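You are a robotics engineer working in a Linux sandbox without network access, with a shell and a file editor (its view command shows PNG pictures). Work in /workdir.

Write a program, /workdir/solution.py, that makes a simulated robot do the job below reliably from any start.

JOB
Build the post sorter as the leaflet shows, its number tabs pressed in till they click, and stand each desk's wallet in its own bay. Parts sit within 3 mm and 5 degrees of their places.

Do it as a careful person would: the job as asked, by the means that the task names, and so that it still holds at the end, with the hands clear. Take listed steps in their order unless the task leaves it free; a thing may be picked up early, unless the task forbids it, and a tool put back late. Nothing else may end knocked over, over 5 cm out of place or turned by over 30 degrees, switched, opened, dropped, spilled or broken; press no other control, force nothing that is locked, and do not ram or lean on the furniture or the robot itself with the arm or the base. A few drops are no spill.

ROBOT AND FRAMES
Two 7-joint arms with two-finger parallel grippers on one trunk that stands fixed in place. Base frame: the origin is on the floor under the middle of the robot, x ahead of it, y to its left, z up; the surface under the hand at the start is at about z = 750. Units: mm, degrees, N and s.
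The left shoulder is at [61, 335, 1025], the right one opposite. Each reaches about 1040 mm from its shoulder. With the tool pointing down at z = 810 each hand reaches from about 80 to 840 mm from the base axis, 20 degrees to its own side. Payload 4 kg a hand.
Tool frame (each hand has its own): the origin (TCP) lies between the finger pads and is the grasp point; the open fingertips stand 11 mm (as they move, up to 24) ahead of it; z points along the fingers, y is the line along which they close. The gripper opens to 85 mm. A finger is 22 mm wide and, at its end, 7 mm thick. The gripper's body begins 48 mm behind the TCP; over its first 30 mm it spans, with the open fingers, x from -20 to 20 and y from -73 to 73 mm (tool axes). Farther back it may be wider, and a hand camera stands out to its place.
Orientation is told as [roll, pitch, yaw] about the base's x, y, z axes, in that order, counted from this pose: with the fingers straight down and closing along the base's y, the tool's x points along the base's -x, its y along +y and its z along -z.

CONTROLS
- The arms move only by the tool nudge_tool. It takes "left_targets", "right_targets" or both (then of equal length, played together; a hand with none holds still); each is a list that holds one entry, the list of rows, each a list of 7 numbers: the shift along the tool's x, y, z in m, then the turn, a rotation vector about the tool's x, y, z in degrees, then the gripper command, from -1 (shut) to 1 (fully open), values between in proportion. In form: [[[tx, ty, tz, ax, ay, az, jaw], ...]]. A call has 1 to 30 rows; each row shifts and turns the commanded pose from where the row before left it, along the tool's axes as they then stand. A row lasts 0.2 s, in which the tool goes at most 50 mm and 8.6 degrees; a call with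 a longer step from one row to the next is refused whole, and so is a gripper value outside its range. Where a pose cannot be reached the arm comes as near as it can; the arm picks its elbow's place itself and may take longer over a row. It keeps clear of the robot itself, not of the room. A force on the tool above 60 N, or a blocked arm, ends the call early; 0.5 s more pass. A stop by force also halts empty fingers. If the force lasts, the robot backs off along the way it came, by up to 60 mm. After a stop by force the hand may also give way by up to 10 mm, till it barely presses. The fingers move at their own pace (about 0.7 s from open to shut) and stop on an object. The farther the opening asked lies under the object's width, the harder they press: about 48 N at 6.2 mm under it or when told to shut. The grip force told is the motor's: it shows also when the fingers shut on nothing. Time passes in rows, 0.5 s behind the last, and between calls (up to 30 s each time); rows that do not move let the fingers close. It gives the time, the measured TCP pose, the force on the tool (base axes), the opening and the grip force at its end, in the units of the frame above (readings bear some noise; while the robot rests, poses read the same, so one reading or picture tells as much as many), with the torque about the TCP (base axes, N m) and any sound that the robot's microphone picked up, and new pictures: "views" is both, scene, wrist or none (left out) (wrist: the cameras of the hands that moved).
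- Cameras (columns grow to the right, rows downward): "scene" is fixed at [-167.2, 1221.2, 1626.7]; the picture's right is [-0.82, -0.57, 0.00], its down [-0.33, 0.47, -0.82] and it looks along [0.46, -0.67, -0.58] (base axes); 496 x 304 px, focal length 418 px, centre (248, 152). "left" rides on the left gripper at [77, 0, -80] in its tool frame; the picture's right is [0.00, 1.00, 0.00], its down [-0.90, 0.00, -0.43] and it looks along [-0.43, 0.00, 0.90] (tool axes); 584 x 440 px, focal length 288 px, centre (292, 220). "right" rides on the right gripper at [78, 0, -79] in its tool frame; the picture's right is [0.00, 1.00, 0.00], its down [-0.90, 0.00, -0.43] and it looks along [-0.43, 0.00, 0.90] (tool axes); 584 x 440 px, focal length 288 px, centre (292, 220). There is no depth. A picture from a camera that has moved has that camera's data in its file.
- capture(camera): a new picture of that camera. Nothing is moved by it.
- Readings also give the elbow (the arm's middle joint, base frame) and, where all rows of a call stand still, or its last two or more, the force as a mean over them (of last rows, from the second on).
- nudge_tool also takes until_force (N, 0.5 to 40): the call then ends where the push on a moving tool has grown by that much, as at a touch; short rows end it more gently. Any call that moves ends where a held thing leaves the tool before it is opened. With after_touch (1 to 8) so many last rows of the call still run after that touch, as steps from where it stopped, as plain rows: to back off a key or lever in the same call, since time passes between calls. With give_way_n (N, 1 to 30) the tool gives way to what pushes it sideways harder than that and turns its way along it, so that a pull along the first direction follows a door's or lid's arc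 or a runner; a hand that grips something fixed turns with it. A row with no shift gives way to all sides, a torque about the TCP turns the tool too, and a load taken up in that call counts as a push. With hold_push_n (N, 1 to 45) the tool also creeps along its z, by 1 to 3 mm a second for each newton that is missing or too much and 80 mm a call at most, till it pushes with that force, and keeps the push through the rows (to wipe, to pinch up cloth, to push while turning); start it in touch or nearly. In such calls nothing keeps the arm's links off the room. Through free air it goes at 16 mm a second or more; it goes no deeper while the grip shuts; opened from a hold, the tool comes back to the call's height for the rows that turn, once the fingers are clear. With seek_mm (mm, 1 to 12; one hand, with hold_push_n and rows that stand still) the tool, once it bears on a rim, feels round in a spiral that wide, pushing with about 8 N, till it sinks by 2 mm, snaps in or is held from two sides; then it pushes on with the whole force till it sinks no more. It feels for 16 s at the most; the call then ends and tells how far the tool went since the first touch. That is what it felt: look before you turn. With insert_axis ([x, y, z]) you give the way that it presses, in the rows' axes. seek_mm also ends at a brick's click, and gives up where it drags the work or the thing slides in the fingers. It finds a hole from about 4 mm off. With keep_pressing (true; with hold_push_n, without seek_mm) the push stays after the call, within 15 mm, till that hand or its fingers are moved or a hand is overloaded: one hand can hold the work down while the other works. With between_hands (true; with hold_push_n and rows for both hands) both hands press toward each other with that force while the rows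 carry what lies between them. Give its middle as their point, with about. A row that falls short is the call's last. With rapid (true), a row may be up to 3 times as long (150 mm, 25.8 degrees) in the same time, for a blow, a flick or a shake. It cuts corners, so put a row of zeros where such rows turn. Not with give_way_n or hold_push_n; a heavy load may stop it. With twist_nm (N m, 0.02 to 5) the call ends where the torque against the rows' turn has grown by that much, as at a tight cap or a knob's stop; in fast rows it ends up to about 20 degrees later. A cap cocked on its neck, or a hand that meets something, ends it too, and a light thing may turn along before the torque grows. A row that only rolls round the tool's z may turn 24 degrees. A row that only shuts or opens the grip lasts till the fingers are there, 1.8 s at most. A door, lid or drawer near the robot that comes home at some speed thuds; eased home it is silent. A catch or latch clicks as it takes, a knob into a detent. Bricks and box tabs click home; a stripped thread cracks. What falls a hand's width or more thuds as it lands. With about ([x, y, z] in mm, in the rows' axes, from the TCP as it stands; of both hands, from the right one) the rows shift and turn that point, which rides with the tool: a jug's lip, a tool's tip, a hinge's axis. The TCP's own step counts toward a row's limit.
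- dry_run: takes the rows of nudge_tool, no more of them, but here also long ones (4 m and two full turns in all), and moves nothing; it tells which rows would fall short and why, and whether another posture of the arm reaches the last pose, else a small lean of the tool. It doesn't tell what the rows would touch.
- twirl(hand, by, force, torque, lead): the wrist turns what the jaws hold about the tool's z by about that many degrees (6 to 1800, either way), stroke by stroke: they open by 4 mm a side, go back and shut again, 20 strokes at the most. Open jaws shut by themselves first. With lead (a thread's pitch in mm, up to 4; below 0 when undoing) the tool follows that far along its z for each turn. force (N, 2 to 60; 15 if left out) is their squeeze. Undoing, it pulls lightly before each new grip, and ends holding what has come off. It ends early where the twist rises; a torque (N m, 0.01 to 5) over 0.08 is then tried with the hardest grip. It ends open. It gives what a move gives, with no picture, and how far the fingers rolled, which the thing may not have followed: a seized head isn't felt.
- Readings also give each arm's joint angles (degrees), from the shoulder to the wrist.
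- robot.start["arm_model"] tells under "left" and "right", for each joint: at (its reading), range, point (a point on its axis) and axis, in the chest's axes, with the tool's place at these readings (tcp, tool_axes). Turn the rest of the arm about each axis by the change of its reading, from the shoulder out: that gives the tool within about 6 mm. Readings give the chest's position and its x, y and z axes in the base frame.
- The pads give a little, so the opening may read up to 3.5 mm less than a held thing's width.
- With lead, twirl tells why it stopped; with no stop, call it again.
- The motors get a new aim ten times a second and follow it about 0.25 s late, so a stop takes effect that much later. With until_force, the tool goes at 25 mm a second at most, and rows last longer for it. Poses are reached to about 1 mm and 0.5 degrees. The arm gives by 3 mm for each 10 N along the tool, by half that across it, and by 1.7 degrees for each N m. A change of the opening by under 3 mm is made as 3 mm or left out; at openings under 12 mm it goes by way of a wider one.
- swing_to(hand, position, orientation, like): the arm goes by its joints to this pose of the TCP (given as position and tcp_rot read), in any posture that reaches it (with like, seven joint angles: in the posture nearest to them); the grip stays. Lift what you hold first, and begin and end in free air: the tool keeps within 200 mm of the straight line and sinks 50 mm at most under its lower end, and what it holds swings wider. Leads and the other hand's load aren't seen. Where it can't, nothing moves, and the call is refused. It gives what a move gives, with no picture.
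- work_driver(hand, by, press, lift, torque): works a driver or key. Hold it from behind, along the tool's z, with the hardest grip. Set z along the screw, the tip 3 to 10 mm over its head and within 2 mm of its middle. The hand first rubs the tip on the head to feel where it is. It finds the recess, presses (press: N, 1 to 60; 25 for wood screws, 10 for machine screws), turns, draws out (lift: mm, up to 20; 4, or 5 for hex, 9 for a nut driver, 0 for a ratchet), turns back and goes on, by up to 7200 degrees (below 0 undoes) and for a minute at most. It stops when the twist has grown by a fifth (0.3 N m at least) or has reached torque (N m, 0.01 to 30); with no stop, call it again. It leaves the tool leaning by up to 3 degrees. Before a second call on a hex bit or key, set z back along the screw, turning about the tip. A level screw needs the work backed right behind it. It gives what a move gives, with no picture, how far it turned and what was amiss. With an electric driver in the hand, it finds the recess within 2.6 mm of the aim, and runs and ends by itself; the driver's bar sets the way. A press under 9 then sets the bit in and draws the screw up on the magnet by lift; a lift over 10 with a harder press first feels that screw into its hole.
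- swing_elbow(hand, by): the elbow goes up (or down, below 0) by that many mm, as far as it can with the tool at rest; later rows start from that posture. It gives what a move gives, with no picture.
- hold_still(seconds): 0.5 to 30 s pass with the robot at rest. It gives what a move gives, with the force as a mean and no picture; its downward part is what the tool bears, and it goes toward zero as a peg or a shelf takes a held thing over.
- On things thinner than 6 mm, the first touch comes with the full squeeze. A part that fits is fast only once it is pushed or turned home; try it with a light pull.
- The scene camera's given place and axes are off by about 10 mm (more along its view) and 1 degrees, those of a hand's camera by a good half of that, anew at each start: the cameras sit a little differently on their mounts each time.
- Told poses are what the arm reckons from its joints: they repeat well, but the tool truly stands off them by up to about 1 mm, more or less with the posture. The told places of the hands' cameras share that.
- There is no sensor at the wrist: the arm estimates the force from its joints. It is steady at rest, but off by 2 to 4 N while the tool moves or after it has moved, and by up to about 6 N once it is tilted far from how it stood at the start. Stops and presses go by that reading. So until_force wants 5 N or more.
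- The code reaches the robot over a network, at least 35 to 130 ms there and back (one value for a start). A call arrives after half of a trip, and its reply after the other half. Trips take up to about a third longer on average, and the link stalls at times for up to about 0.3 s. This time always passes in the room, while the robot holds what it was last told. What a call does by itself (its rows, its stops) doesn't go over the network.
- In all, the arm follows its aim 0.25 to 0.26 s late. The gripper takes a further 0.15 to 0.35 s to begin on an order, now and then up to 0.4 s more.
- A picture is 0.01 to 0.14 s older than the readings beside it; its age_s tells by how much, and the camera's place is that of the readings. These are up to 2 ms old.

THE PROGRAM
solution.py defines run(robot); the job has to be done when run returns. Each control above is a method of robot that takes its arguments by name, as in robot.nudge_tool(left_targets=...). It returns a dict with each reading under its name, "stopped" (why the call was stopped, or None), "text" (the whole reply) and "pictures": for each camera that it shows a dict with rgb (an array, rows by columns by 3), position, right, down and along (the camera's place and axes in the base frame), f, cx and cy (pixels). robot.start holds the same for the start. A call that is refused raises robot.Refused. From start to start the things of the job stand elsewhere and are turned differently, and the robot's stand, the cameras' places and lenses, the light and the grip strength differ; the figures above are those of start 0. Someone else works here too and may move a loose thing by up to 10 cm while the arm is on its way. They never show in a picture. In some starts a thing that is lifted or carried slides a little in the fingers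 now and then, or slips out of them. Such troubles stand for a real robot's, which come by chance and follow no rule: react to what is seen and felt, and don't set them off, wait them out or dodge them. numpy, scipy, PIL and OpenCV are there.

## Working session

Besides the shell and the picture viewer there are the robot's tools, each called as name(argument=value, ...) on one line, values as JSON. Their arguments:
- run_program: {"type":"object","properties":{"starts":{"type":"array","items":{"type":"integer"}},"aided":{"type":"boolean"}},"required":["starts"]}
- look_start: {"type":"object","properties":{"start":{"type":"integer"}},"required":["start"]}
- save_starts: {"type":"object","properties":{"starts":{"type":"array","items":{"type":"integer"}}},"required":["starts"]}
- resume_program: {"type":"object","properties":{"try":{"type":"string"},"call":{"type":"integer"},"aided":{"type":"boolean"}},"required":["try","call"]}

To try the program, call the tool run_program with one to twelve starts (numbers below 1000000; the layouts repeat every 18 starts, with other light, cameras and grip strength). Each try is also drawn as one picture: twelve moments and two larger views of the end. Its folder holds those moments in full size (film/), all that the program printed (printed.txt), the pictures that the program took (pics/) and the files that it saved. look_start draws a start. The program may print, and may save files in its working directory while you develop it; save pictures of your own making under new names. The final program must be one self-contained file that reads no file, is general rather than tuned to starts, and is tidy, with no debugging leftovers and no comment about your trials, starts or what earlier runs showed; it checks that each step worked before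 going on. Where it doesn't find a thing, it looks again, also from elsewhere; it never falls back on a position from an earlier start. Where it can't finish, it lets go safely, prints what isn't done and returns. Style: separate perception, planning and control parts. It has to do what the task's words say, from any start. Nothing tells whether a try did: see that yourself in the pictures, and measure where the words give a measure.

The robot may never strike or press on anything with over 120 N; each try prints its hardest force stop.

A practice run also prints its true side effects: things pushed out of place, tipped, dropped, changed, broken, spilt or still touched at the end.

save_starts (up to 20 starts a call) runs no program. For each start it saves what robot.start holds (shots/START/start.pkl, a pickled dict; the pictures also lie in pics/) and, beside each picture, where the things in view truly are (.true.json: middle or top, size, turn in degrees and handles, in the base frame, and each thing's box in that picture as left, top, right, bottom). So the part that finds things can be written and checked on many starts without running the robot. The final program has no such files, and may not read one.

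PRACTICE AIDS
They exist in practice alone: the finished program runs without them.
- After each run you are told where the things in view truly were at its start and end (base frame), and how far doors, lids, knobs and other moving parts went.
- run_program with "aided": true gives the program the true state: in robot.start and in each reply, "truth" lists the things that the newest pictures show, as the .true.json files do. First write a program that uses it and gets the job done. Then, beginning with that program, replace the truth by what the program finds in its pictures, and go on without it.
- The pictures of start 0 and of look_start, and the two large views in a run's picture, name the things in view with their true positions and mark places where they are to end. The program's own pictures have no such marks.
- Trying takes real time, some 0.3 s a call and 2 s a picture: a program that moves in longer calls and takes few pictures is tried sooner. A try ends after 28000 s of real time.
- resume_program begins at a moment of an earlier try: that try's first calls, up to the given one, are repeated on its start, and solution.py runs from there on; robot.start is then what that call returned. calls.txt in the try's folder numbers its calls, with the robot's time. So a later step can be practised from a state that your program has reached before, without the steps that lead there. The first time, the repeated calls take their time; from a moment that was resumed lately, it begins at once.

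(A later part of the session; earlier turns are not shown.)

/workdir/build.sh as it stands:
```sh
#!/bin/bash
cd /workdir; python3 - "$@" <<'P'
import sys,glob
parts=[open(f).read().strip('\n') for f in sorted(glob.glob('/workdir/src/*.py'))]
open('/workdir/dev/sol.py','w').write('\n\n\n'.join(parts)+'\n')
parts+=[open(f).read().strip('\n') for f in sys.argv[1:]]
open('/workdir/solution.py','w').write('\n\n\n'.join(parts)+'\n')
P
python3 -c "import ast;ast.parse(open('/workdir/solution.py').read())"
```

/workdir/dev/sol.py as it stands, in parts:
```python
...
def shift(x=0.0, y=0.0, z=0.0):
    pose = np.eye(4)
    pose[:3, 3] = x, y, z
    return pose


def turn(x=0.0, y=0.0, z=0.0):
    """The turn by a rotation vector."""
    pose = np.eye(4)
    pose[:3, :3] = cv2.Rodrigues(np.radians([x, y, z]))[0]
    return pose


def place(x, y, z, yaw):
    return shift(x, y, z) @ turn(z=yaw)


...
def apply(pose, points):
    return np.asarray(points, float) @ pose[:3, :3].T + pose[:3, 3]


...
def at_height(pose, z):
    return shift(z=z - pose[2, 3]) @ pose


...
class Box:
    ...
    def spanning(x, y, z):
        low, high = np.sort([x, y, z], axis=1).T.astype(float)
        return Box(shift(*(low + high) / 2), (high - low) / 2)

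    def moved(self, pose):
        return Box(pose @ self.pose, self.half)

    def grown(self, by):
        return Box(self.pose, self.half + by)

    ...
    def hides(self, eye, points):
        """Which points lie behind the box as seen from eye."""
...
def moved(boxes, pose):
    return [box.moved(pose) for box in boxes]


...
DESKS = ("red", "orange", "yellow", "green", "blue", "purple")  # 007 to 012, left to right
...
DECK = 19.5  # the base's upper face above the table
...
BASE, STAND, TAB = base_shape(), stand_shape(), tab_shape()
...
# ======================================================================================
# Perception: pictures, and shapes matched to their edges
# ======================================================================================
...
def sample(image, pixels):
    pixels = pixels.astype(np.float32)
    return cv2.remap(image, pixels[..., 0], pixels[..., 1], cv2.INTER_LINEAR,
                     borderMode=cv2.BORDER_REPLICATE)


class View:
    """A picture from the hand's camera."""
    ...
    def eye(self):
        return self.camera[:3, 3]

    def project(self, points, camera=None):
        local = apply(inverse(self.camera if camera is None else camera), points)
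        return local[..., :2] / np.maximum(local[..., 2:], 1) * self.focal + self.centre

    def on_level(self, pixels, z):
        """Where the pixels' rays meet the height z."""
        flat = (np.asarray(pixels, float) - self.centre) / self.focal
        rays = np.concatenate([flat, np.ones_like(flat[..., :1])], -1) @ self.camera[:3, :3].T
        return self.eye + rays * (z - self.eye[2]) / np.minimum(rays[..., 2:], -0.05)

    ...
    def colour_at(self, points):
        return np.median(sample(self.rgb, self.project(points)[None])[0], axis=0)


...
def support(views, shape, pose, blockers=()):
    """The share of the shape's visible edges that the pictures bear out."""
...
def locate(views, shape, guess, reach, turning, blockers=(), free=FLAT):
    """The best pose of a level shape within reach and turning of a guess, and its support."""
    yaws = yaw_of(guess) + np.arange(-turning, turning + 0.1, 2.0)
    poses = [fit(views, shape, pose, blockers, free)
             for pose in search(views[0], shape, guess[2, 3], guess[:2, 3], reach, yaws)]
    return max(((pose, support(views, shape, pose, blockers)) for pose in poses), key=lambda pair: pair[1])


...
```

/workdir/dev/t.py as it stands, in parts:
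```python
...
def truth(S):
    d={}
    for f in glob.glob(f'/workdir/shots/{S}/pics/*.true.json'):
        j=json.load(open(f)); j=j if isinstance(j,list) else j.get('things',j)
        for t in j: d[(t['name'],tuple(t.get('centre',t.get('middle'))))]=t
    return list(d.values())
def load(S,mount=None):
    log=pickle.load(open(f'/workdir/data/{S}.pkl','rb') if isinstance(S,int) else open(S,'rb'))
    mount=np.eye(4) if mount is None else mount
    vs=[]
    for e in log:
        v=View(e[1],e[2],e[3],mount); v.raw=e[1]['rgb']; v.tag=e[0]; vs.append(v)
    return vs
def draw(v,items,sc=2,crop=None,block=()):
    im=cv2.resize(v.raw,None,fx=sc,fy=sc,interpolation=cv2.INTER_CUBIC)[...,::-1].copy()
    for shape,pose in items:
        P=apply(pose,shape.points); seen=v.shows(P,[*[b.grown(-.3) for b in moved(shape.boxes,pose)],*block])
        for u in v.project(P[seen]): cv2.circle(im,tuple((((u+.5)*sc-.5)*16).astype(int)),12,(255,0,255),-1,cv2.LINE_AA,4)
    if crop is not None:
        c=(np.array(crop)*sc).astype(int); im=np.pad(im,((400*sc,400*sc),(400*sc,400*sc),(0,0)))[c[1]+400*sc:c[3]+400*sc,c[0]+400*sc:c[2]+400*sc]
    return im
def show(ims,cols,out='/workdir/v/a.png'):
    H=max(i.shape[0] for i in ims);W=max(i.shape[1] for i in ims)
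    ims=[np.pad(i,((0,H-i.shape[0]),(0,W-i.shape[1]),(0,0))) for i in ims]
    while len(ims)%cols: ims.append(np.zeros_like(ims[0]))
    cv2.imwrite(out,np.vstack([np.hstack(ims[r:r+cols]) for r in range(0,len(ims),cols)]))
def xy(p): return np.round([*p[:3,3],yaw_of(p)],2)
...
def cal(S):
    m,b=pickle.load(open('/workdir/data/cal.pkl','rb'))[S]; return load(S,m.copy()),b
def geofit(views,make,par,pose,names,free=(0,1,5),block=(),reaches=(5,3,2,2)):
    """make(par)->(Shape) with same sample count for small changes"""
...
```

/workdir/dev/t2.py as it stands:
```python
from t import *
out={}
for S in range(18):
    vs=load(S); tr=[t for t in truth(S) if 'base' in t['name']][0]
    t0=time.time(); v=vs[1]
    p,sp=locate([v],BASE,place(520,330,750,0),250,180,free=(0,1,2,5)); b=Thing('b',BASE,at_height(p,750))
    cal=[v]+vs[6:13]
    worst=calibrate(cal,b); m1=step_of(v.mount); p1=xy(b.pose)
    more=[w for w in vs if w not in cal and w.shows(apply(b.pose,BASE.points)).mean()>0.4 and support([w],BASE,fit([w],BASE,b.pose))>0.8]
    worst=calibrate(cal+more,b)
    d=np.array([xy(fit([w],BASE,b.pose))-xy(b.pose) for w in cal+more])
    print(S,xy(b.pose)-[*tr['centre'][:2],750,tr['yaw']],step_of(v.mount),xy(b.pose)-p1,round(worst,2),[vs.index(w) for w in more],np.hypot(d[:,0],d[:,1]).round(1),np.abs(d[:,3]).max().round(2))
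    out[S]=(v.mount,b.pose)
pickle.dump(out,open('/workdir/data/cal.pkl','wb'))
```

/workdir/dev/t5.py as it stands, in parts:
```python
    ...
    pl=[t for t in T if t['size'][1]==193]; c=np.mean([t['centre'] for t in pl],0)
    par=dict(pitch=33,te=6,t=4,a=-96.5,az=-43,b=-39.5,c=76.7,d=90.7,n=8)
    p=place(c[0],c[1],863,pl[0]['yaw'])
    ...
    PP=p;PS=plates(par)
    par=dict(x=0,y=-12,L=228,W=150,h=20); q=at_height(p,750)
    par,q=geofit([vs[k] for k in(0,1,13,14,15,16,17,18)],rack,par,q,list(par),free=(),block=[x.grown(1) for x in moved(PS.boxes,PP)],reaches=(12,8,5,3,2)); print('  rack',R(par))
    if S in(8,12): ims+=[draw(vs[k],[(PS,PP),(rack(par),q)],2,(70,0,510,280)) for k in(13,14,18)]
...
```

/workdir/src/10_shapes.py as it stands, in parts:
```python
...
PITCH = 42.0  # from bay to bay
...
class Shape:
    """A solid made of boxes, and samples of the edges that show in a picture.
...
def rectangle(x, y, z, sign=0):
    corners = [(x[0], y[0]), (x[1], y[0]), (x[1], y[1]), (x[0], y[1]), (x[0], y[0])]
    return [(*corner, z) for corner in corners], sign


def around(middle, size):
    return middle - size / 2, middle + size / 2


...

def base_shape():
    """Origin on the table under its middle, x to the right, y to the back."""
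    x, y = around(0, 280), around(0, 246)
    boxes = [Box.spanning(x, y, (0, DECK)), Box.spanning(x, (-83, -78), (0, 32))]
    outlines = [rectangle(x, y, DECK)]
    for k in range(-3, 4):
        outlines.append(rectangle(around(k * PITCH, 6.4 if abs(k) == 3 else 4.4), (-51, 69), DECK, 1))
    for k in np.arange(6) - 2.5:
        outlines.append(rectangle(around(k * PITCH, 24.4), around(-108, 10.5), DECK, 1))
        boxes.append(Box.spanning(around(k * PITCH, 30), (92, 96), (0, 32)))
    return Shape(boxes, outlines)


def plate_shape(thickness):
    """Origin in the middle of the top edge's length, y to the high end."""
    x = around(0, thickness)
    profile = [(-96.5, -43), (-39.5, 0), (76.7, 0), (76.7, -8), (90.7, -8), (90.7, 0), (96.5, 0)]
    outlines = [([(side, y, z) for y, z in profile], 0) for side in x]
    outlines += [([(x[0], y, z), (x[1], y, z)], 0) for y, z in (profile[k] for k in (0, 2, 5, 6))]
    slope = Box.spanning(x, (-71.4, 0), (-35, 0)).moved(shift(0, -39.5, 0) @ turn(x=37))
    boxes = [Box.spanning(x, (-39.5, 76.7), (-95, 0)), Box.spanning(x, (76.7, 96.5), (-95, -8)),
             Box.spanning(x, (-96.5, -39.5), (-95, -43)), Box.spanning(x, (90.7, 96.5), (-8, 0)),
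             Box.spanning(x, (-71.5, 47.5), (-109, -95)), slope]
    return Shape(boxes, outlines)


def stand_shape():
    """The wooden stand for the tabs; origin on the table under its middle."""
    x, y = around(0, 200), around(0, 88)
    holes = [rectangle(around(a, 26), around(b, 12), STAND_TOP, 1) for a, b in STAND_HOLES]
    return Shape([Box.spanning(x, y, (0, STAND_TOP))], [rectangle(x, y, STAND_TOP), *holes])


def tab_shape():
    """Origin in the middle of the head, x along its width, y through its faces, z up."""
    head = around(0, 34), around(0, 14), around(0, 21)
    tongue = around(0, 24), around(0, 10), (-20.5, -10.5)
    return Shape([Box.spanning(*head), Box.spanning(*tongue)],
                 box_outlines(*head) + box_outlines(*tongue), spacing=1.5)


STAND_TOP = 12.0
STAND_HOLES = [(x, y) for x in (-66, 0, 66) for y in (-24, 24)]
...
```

View /workdir/v/a.png

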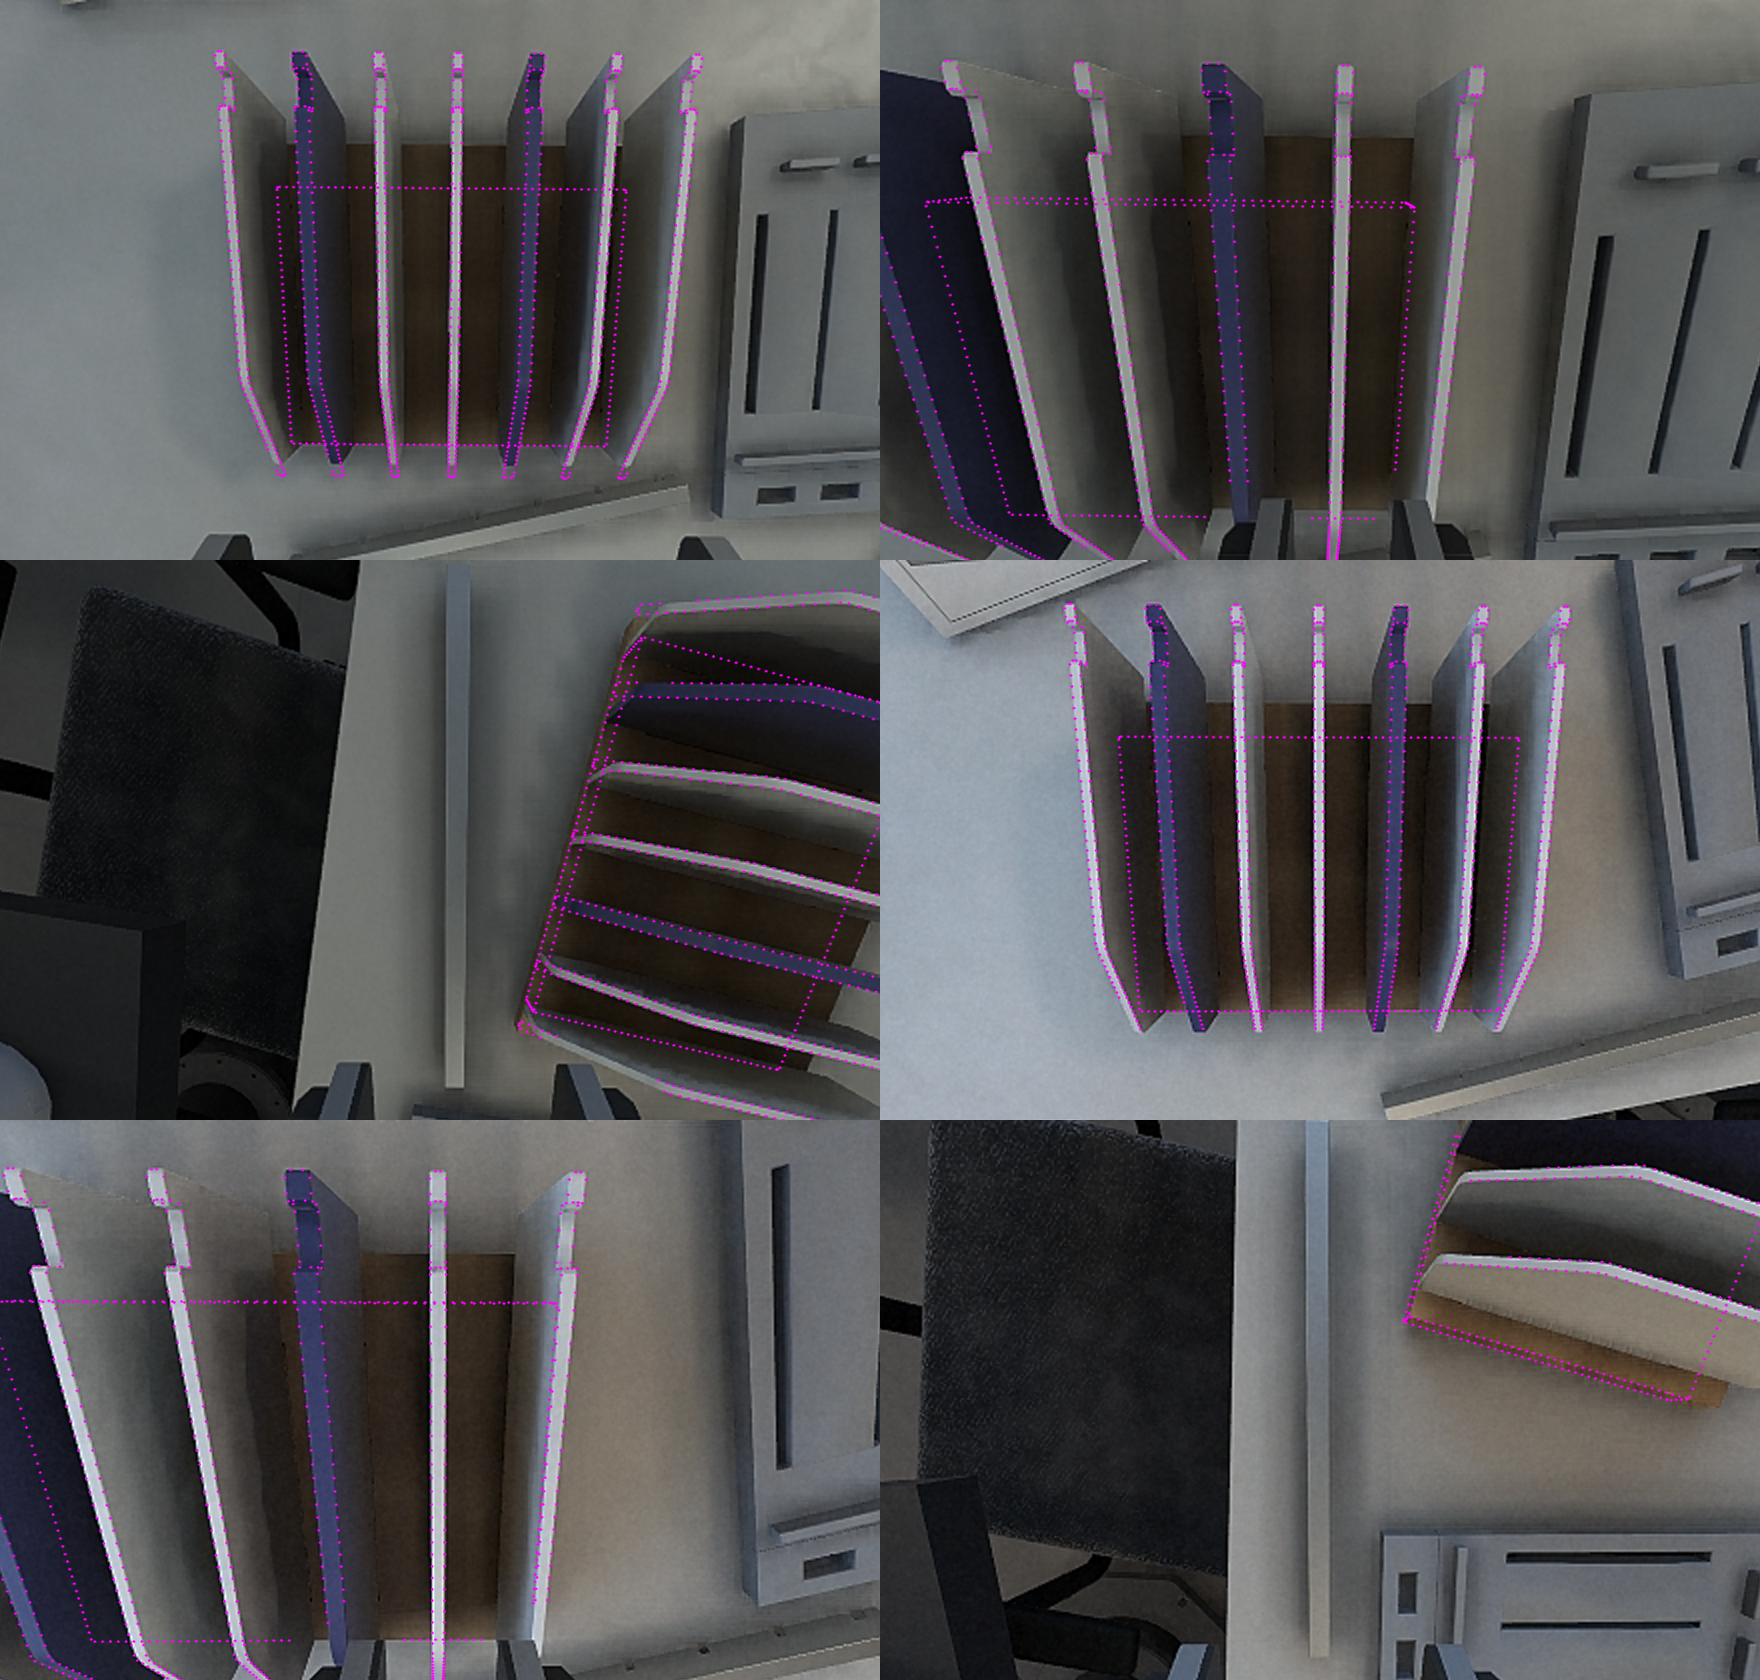

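```bash
cd /workdir/dev; sed -i "s/par=dict(x=0,y=-12,L=228,W=150,h=20)/par=dict(x=0,y=-5,L=232,W=178,h=20)/; s/a=-96.5,az=-43,b=-39.5,c=76.7,d=90.7/a=-96.5,az=-45.6,b=-41,c=76.3,d=90.4/; s/reaches=(12,8,5,3,2)/reaches=(6,4,3,2)/" t5.py; python3 t5.py | grep rack; cat > t6.py <<'E'
from t import *
import matplotlib
E
python3 t6.py; cat > t6.py <<'E'
from t import *
# chroma scatter of saturated pixels, white-balanced on the base
for S in range(18):
    vs,b=cal(S); T=truth(S); v=vs[3]
    grey=vs[1].colour_at(apply(b,[[x,y,DECK] for x in (-105,-63,-21,21,63,105) for y in (-30,0,30)]))
    row=[]
    def hs(c):
        c=c/grey*grey.mean(); h=cv2.cvtColor(np.float32(c/255)[None,None],cv2.COLOR_RGB2HSV)[0,0]; return f'{h[0]:3.0f}/{h[1]*100:2.0f}/{h[2]*255/grey.mean()*100:3.0f}'
    for n in DESKS:
        t=[t for t in T if t['name'].startswith(n+' post')][0]
        row.append(hs(v.colour_at(apply(place(*t['centre'][:2],868,t['yaw']),[[0,y,0] for y in range(-60,61,10)]))))
    p,sp=locate([vs[2]],STAND,place(350,0,751,90),200,30)
    st=vs[2].colour_at(apply(p,[[x,0,13] for x in range(-80,81,10)]))
    print(f'{S:2}',grey.round().astype(int),*row,'stand',hs(st),round(sp,2))
E
python3 t6.py
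```

```text
  rack {'x': 0.3, 'y': -6.1, 'L': 229.9, 'W': 179.8, 'h': 17.7}
  rack {'x': 0.1, 'y': -5.7, 'L': 229.8, 'W': 180.0, 'h': 17.1}
  rack {'x': -0.2, 'y': -6.1, 'L': 230.8, 'W': 180.1, 'h': 17.7}
  rack {'x': 0.8, 'y': -5.8, 'L': 228.6, 'W': 179.5, 'h': 17.9}
  rack {'x': 4.4, 'y': -6.0, 'L': 222.4, 'W': 180.1, 'h': 17.2}
  rack {'x': 0.2, 'y': -6.5, 'L': 229.9, 'W': 179.8, 'h': 17.3}
  rack {'x': 0.5, 'y': -6.0, 'L': 229.3, 'W': 179.5, 'h': 18.4}
 0 [116 125 130]   3/65/137  24/73/168  45/71/168 129/41/103 218/59/123 271/46/113 stand  33/42/149 0.93
 1 [107 114 124]   4/66/119  23/76/146  43/73/148 127/41/ 85 218/59/106 274/45/ 96 stand  30/46/135 0.65
 2 [103 105 105]   3/66/127  24/75/156  44/72/156 127/42/ 94 217/60/111 272/45/102 stand  33/43/145 0.82
 3 [81 89 93]   4/68/141  23/76/175  44/74/172 127/42/101 217/60/121 274/46/111 stand  31/45/167 0.74
 4 [ 96 101 110]   3/66/129  23/76/161  44/72/164 128/41/ 94 217/60/117 272/45/106 stand  32/43/157 0.64
 5 [79 85 88]   4/67/160  23/76/197  44/74/201 126/41/116 216/59/138 275/44/126 stand  32/47/180 0.97
 6 [113 118 123]   4/66/138  23/75/171  44/73/171 126/40/100 217/59/119 275/44/109 stand  31/46/154 0.79
 7 [ 95 102 102]   4/65/154  23/74/189  44/74/187 128/41/112 217/61/135 273/45/123 stand  33/45/151 0.8
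 8 [92 98 99]   4/66/147  23/74/187  44/75/174 127/41/110 217/60/126 274/45/117 stand  32/45/159 0.85
 9 [116 116 113]   4/66/137  24/75/165  45/74/167 126/40/ 98 218/58/121 274/44/110 stand  33/44/155 0.64
10 [88 89 87]   4/67/138  23/75/174  44/75/163 126/39/101 219/59/120 274/45/110 stand  32/46/171 0.94
11 [ 96 101 102]   4/67/136  24/76/167  44/75/168 124/40/100 217/60/117 275/45/107 stand  32/47/148 0.99
12 [108 112 119]   4/66/130  24/75/159  45/74/155 126/40/ 95 217/59/113 273/45/104 stand  33/45/155 0.83
13 [ 96 104 108]   2/67/121  23/76/152  44/73/156 130/44/ 87 217/60/108 274/46/ 98 stand  32/45/139 0.85
14 [88 94 97]   3/67/132  23/76/166  44/73/160 128/42/ 96 217/62/116 272/47/106 stand  32/44/159 0.91
15 [113 120 125]   4/67/125  23/74/153  44/74/156 125/41/ 89 217/59/110 274/44/ 99 stand  32/45/132 0.79
16 [ 82  91 105]   3/67/124  23/77/153  43/73/165 131/44/ 89 217/61/114 272/46/102 stand  32/46/177 0.74
17 [ 98 106 111]   4/66/131  23/74/162  44/74/159 128/41/ 95 217/60/115 273/45/105 stand  32/45/157 0.75Traceback (most recent call last):
  File "/workdir/dev/t6.py", line 2, in <module>
    import matplotlib
ModuleNotFoundError: No module named 'matplotlib'
```

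```bash
cd /workdir; python3 - <<'E'
s=open('src/10_shapes.py').read()
a=s.index('def base_shape'); b=s.index('def tab_shape')
s=s[:a]+'''def base_shape():
    """Origin on the table under its middle, x to the right, y to the back."""
    x, y, lip, stops = around(0, 280), around(0, 246), around(-80, 5.3), around(93.6, 4.3)
    boxes = [Box.spanning(x, y, (0, DECK)), Box.spanning(x, lip, (0, 31.6))]
    outlines = [rectangle(x, y, DECK), rectangle(x, lip, 31.6)]
    for k in range(-3, 4):
        outlines.append(rectangle(around(k * PITCH, 6.4 if abs(k) == 3 else 4.3), (-51, 69), DECK, 1))
    for k in np.arange(6) - 2.5:
        outlines.append(rectangle(around(k * PITCH, 24.4), around(-108, 10.5), DECK, 1))
        outlines.append(rectangle(around(k * PITCH, 27), stops, 31.6))
        boxes.append(Box.spanning(around(k * PITCH, 27), stops, (0, 31.6)))
    return Shape(boxes, outlines)


def plate_shape(thickness):
    """Origin on the top edge, halfway along the plate; y to the high end."""
    x = around(0, thickness)
    profile = [(-96.5, -45.6), (-41, 0), (76.3, 0), (76.3, -8), (90.4, -8), (90.4, 0), (96.5, 0)]
    outlines = [([(side, y, z) for y, z in profile], 0) for side in x]
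    outlines += [([(x[0], y, z), (x[1], y, z)], 0) for y, z in (profile[k] for k in (0, 2, 5, 6))]
    slope = Box.spanning(x, (-71.8, 0), (-36, 0)).moved(shift(0, -41, 0) @ turn(x=39.4))
    boxes = [Box.spanning(x, (-41, 76.3), (-94, 0)), Box.spanning(x, (76.3, 96.5), (-94, -8)),
             Box.spanning(x, (-96.5, -41), (-94, -45.6)), Box.spanning(x, (90.4, 96.5), (-8, 0)),
             Box.spanning(x, (-71.5, 47.5), (-109, -94)), slope]
    return Shape(boxes, outlines)


def stand_shape():
    """The wooden stand for the tabs; origin on the table under its middle."""
    x, y = around(0, 200), around(0, 84)
    holes = [rectangle(around(a, 25.6), around(b, 11.6), STAND_TOP, 1) for a, b in STAND_HOLES]
    return Shape([Box.spanning(x, y, (0, STAND_TOP))], [rectangle(x, y, STAND_TOP), *holes])


'''+s[b:]
s=s.replace('STAND_TOP = 12.0','STAND_TOP = 13.0')
open('src/10_shapes.py','w').write(s)
E
./build.sh; cd dev; python3 t2.py | cut -c1-90 | head -4; cat > t7.py <<'E'
from t import *
def desk(p):
    g=p['g']/2
    o=[([(p['L'],-g,0),(0,-g,0),(0,-150,0)],1),([(0,300,0),(0,g,0),(p['L'],g,0)],1)]
    return Shape([],[(c[::-1],s) for c,s in o])
def part(p):
    y=p['t']/2
    return Shape([],[([(p['a'],y,0),(450,y,0)],0),([(p['a']+60,y,p['h']),(450,y,p['h'])],0),([(p['a']+60,-y,p['h']),(450,-y,p['h'])],0),([(p['a'],y,0),(p['a'],y,130)],0)])
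R=lambda par:{k:round(float(v),1) for k,v in par.items()}
ims=[]
for S in range(18):
    vs,b=cal(S); par=dict(g=7,L=100)
    p,sp=locate([vs[4]],desk(par),place(270,-300,750,0),130,20)
    par,p=geofit(vs[1:6],desk,par,p,['g'],free=(0,1,2,5)); 
    best=max(((support(vs[1:5],part(dict(a=a,t=10,h=h)),p),a,h) for a,h in [(a,180) for a in range(90,170,4)]))
    best=max(((support(vs[1:5],part(dict(a=a,t=10,h=h)),p),a,h) for a,h in [(best[1],h) for h in range(140,260,3)]))
    q=dict(a=best[1],t=10,h=best[2]); q,_=geofit(vs[1:5],part,q,p,list(q),free=())
    print(S,round(sp,2),xy(p),R(par),round(best[0],2),R(q))
    if S in (2,12): ims+=[draw(vs[k],[(desk(par),p),(part(q),p)],1) for k in(2,3,4)]
show(ims,3)
E
python3 t7.py
```

```text
0 [-0.82 -0.84  0.68 -0.03] [ -1.14  -0.25 -13.71   0.37  -0.6   -0.14] [ 0.03 -0.09  0.42
1 [-0.77  0.58  0.33  0.82] [-6.61 -6.46  9.08  0.14 -0.01 -0.77] [ 0.11  0.05 -9.56  3.39
2 [ 0.46 -0.08 -0.37 -0.28] [ 2.18 -2.37 -4.73 -0.35 -0.06  0.06] [-0.02 -0.01 -0.3   0.1 
3 [ 0.13 -0.33 -0.34 -0.12] [-0.35  1.93 -4.71 -0.41 -1.05  0.14] [ 0.03 -0.03  0.12  0.43
0 1.0 [ 213.78 -252.36  751.82   -4.03] {'g': 7.9, 'L': 100.0} 0.48 {'a': 150.9, 't': 5.4, 'h': 191.4}
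1 0.95 [ 374.51 -210.4   742.69    6.87] {'g': 8.6, 'L': 100.0} 0.54 {'a': 153.2, 't': 5.7, 'h': 197.2}
2 0.71 [ 267.07 -366.81  748.3     5.75] {'g': 3.2, 'L': 100.0} 0.07 {'a': 163.0, 't': 15.7, 'h': 257.0}
3 1.0 [ 339.82 -214.59  749.46    4.7 ] {'g': 8.1, 'L': 100.0} 0.52 {'a': 151.9, 't': 7.2, 'h': 202.4}
4 1.0 [ 361.3  -254.7   749.84    1.5 ] {'g': 8.0, 'L': 100.0} 0.65 {'a': 151.3, 't': 6.5, 'h': 190.4}
5 0.99 [ 231.21 -287.2   748.27   -4.67] {'g': 7.8, 'L': 100.0} 0.54 {'a': 151.5, 't': 6.3, 'h': 191.8}
6 1.0 [ 256.12 -258.9   749.56    3.24] {'g': 7.1, 'L': 100.0} 0.4 {'a': 151.5, 't': 6.3, 'h': 182.1}
7 1.0 [ 323.44 -194.13  749.2     1.96] {'g': 8.0, 'L': 100.0} 0.62 {'a': 142.6, 't': 7.4, 'h': 188.5}
8 1.0 [ 257.89 -290.77  746.82   -1.05] {'g': 8.5, 'L': 100.0} 0.71 {'a': 152.3, 't': 7.7, 'h': 257.0}
9 0.99 [ 361.72 -198.09  750.44    5.42] {'g': 8.4, 'L': 100.0} 0.78 {'a': 151.6, 't': 8.1, 'h': 201.4}
10 1.0 [ 289.33 -236.1   748.99    6.24] {'g': 8.4, 'L': 100.0} 0.65 {'a': 150.2, 't': 7.2, 'h': 188.9}
11 1.0 [ 213.11 -295.82  746.07    1.13] {'g': 8.3, 'L': 100.0} 0.48 {'a': 152.3, 't': 6.0, 'h': 192.0}
12 1.0 [ 266.12 -242.46  747.38   -7.1 ] {'g': 8.3, 'L': 100.0} 0.57 {'a': 151.6, 't': 7.3, 'h': 257.0}
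13 1.0 [ 249.07 -321.46  749.28   -5.56] {'g': 8.3, 'L': 100.0} 0.6 {'a': 151.5, 't': 6.9, 'h': 192.4}
14 1.0 [ 292.4  -240.55  749.54   -4.42] {'g': 7.2, 'L': 100.0} 0.46 {'a': 152.2, 't': 6.6, 'h': 190.7}
15 1.0 [ 279.54 -303.2   750.16    4.32] {'g': 7.6, 'L': 100.0} 0.68 {'a': 151.3, 't': 7.2, 'h': 257.0}
16 1.0 [ 329.66 -276.88  753.82    1.56] {'g': 8.0, 'L': 100.0} 0.66 {'a': 150.5, 't': 7.1, 'h': 257.0}
17 1.0 [ 353.17 -283.78  749.37    3.15] {'g': 7.5, 'L': 100.0} 0.47 {'a': 152.0, 't': 6.5, 'h': 190.7}
```

View /workdir/v/a.png

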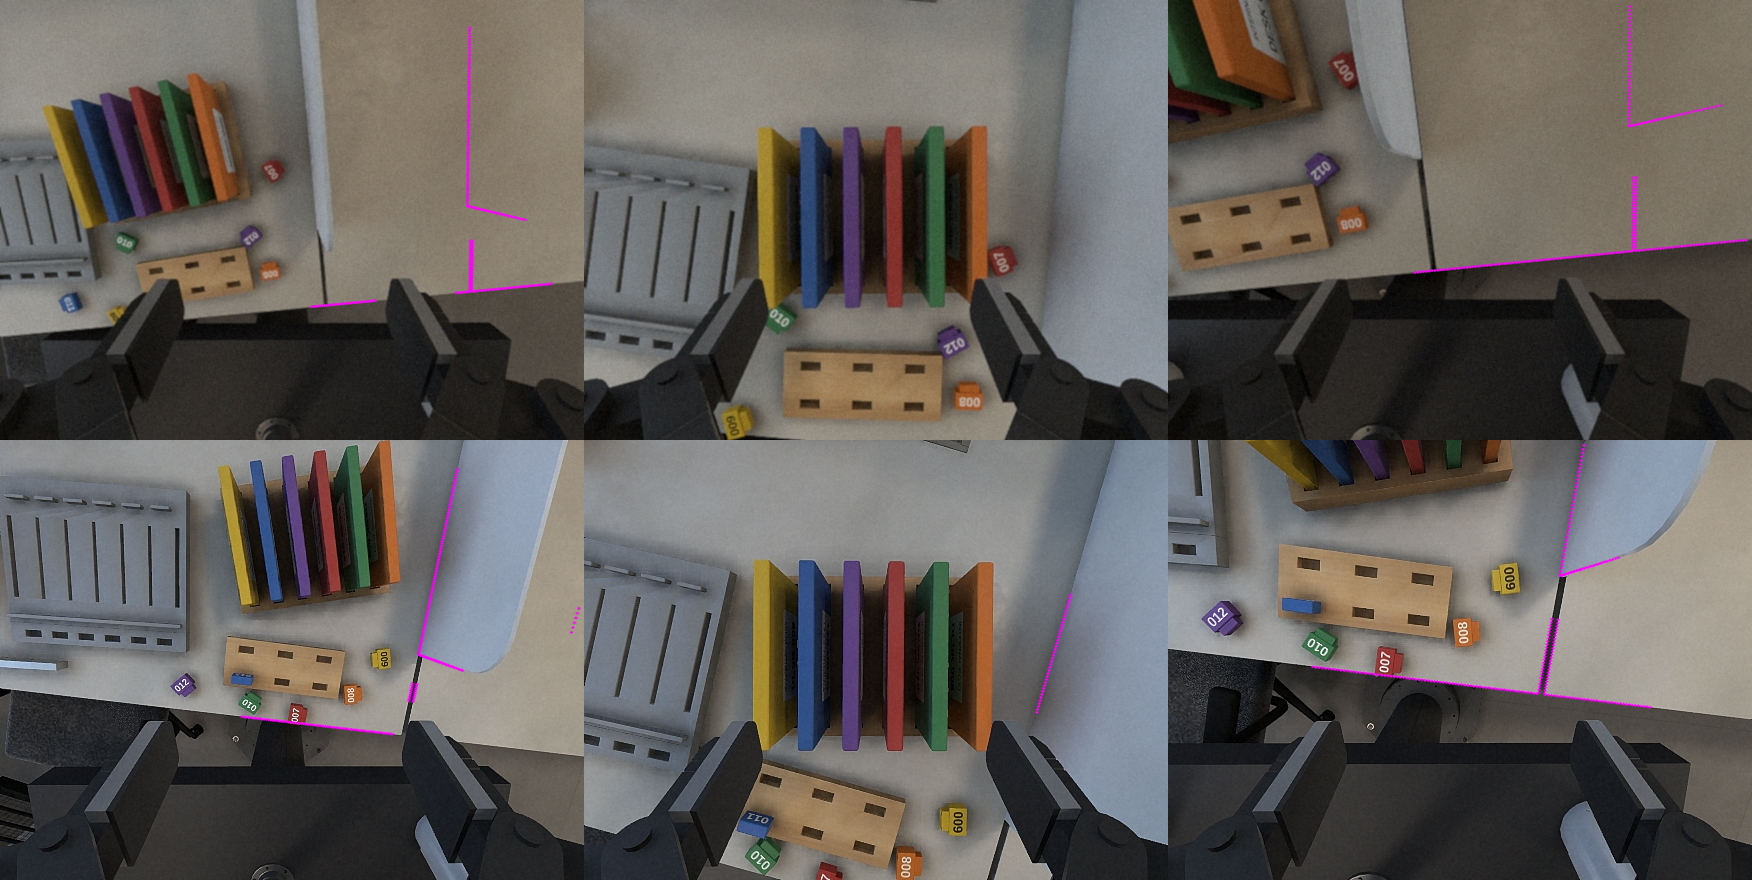

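```bash
cd /workdir/dev; cat > t8.py <<'E'
from t import *
ims=[]
for S,k in [(12,2),(0,14),(0,16),(14,2),(6,14),(4,16)]:
    vs,b=cal(S); v=vs[k]
    U=np.stack(np.meshgrid(np.arange(584),np.arange(440)),-1).reshape(-1,2); P=v.on_level(U,700)
    m=np.zeros(len(P),bool)
    for f in v.fingers: m|=f.grown(-3).hides(v.eye,P)
    im=v.raw[...,::-1].copy(); cs,_=cv2.findContours(m.reshape(440,584).astype('u1'),cv2.RETR_LIST,cv2.CHAIN_APPROX_NONE); im=cv2.convertScaleAbs(im,alpha=1.8); cv2.drawContours(im,cs,-1,(255,0,255)); ims.append(im[180:])
show(ims,3)
vs=load(1); v=vs[1]
p,sp=locate([v],BASE,place(520,330,750,0),250,180,free=(0,1,2,5)); print(xy(p),sp)
for w in vs[6:13]:
    q,sp=locate([w],BASE,at_height(p,750),30,4,free=(0,1,2,5)); print(xy(q),sp,xy(w.tool))
E
python3 t8.py
```

```text
[583.49 351.99 759.52 -85.94] 0.9878277153558053
[599.27 321.34 758.36 -85.91] 0.6393910561370124 [589.8 360.3 991.2 135. ]
[585.08 353.2  746.32 -85.99] 0.43756050338818975 [ 589.6  360.   991.5 -135.1]
[577.72 356.61 761.45 -85.97] 0.7644749754661433 [589.6 360.3 991.4   0. ]
[585.56 367.64 761.23 -85.96] 0.9810379241516967 [589.8 360.4 991.3 135.1]
[573.46 367.21 750.34 -85.84] 0.33099579242636745 [589.7 360.1 881.2  -0.1]
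[591.96 354.57 751.65 -86.03] 0.3614864864864865 [540.6  360.7  892.1  179.28]
[608.55 353.44 748.15 -86.07] 0.3409090909090909 [590.1 359.9 881.2 -90.2]
```

View /workdir/v/a.png

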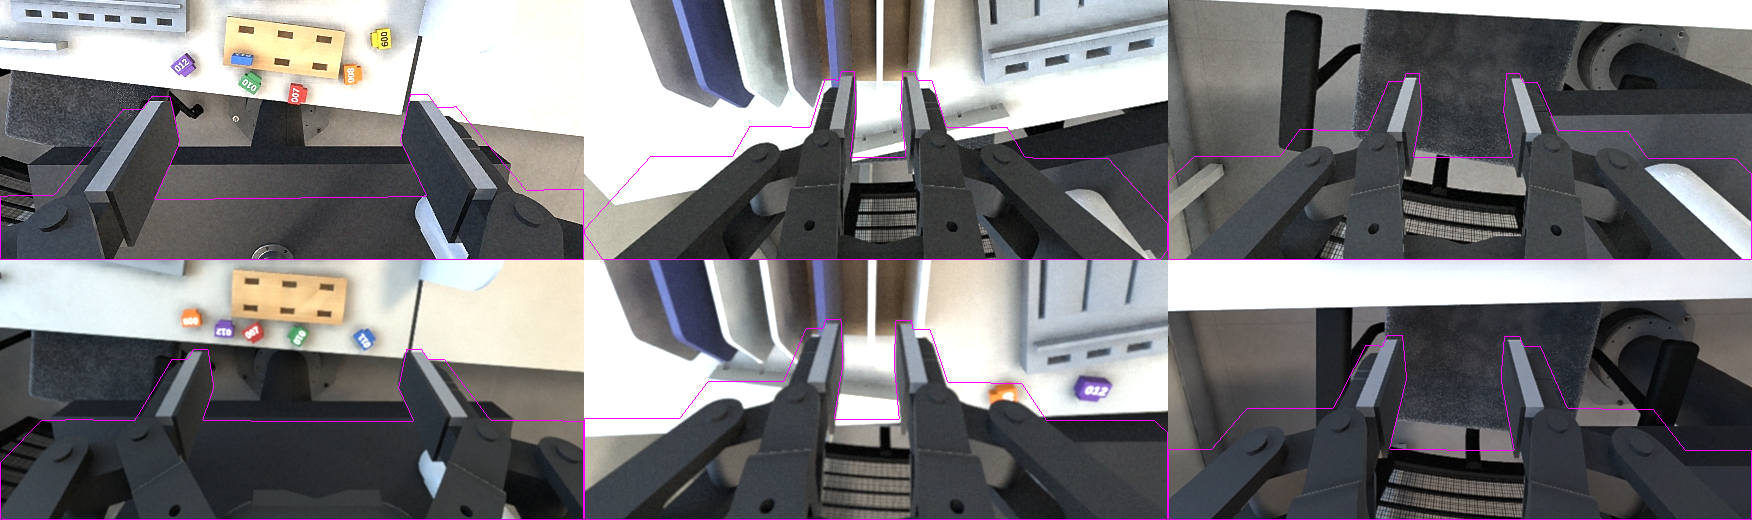

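```bash
cd /workdir/dev; cat > t9.py <<'E'
from t import *
ims=[]
for S in range(18):
    st=pickle.load(open(f'/workdir/shots/{S}/start.pkl','rb')); pic=st['pictures']['scene']; T=truth(S)
    v=View(pic,np.eye(4),85,np.eye(4))
    X,Y=np.meshgrid(np.arange(1150,150,-3.),np.arange(1100,100,-3.),indexing='ij')
    im=sample(pic['rgb'],v.project(np.stack([X,Y,X*0+750],-1)))[...,::-1].copy()
    def rect(p,x,y,c):
        q=apply(p,rectangle(x,y,0)[0]); cv2.polylines(im,[np.int32(np.stack([(1100-q[:,1])/3,(1150-q[:,0])/3],1))],True,c)
    pl=[t for t in T if t['size'][1]==193]; c=np.mean([t['centre'] for t in pl],0); rect(place(*c,pl[0]['yaw']),(-115,115),(-96,96),(255,0,255))
    t=[t for t in T if 'base' in t['name']][0]; rect(place(*t['centre'],t['yaw']),(-140,140),(-123,123),(0,255,0))
    cv2.putText(im,str(S),(4,16),0,0.6,(0,255,255),2); ims.append(im)
show(ims,6)
E
python3 t9.py
```

```text
(no output)
```

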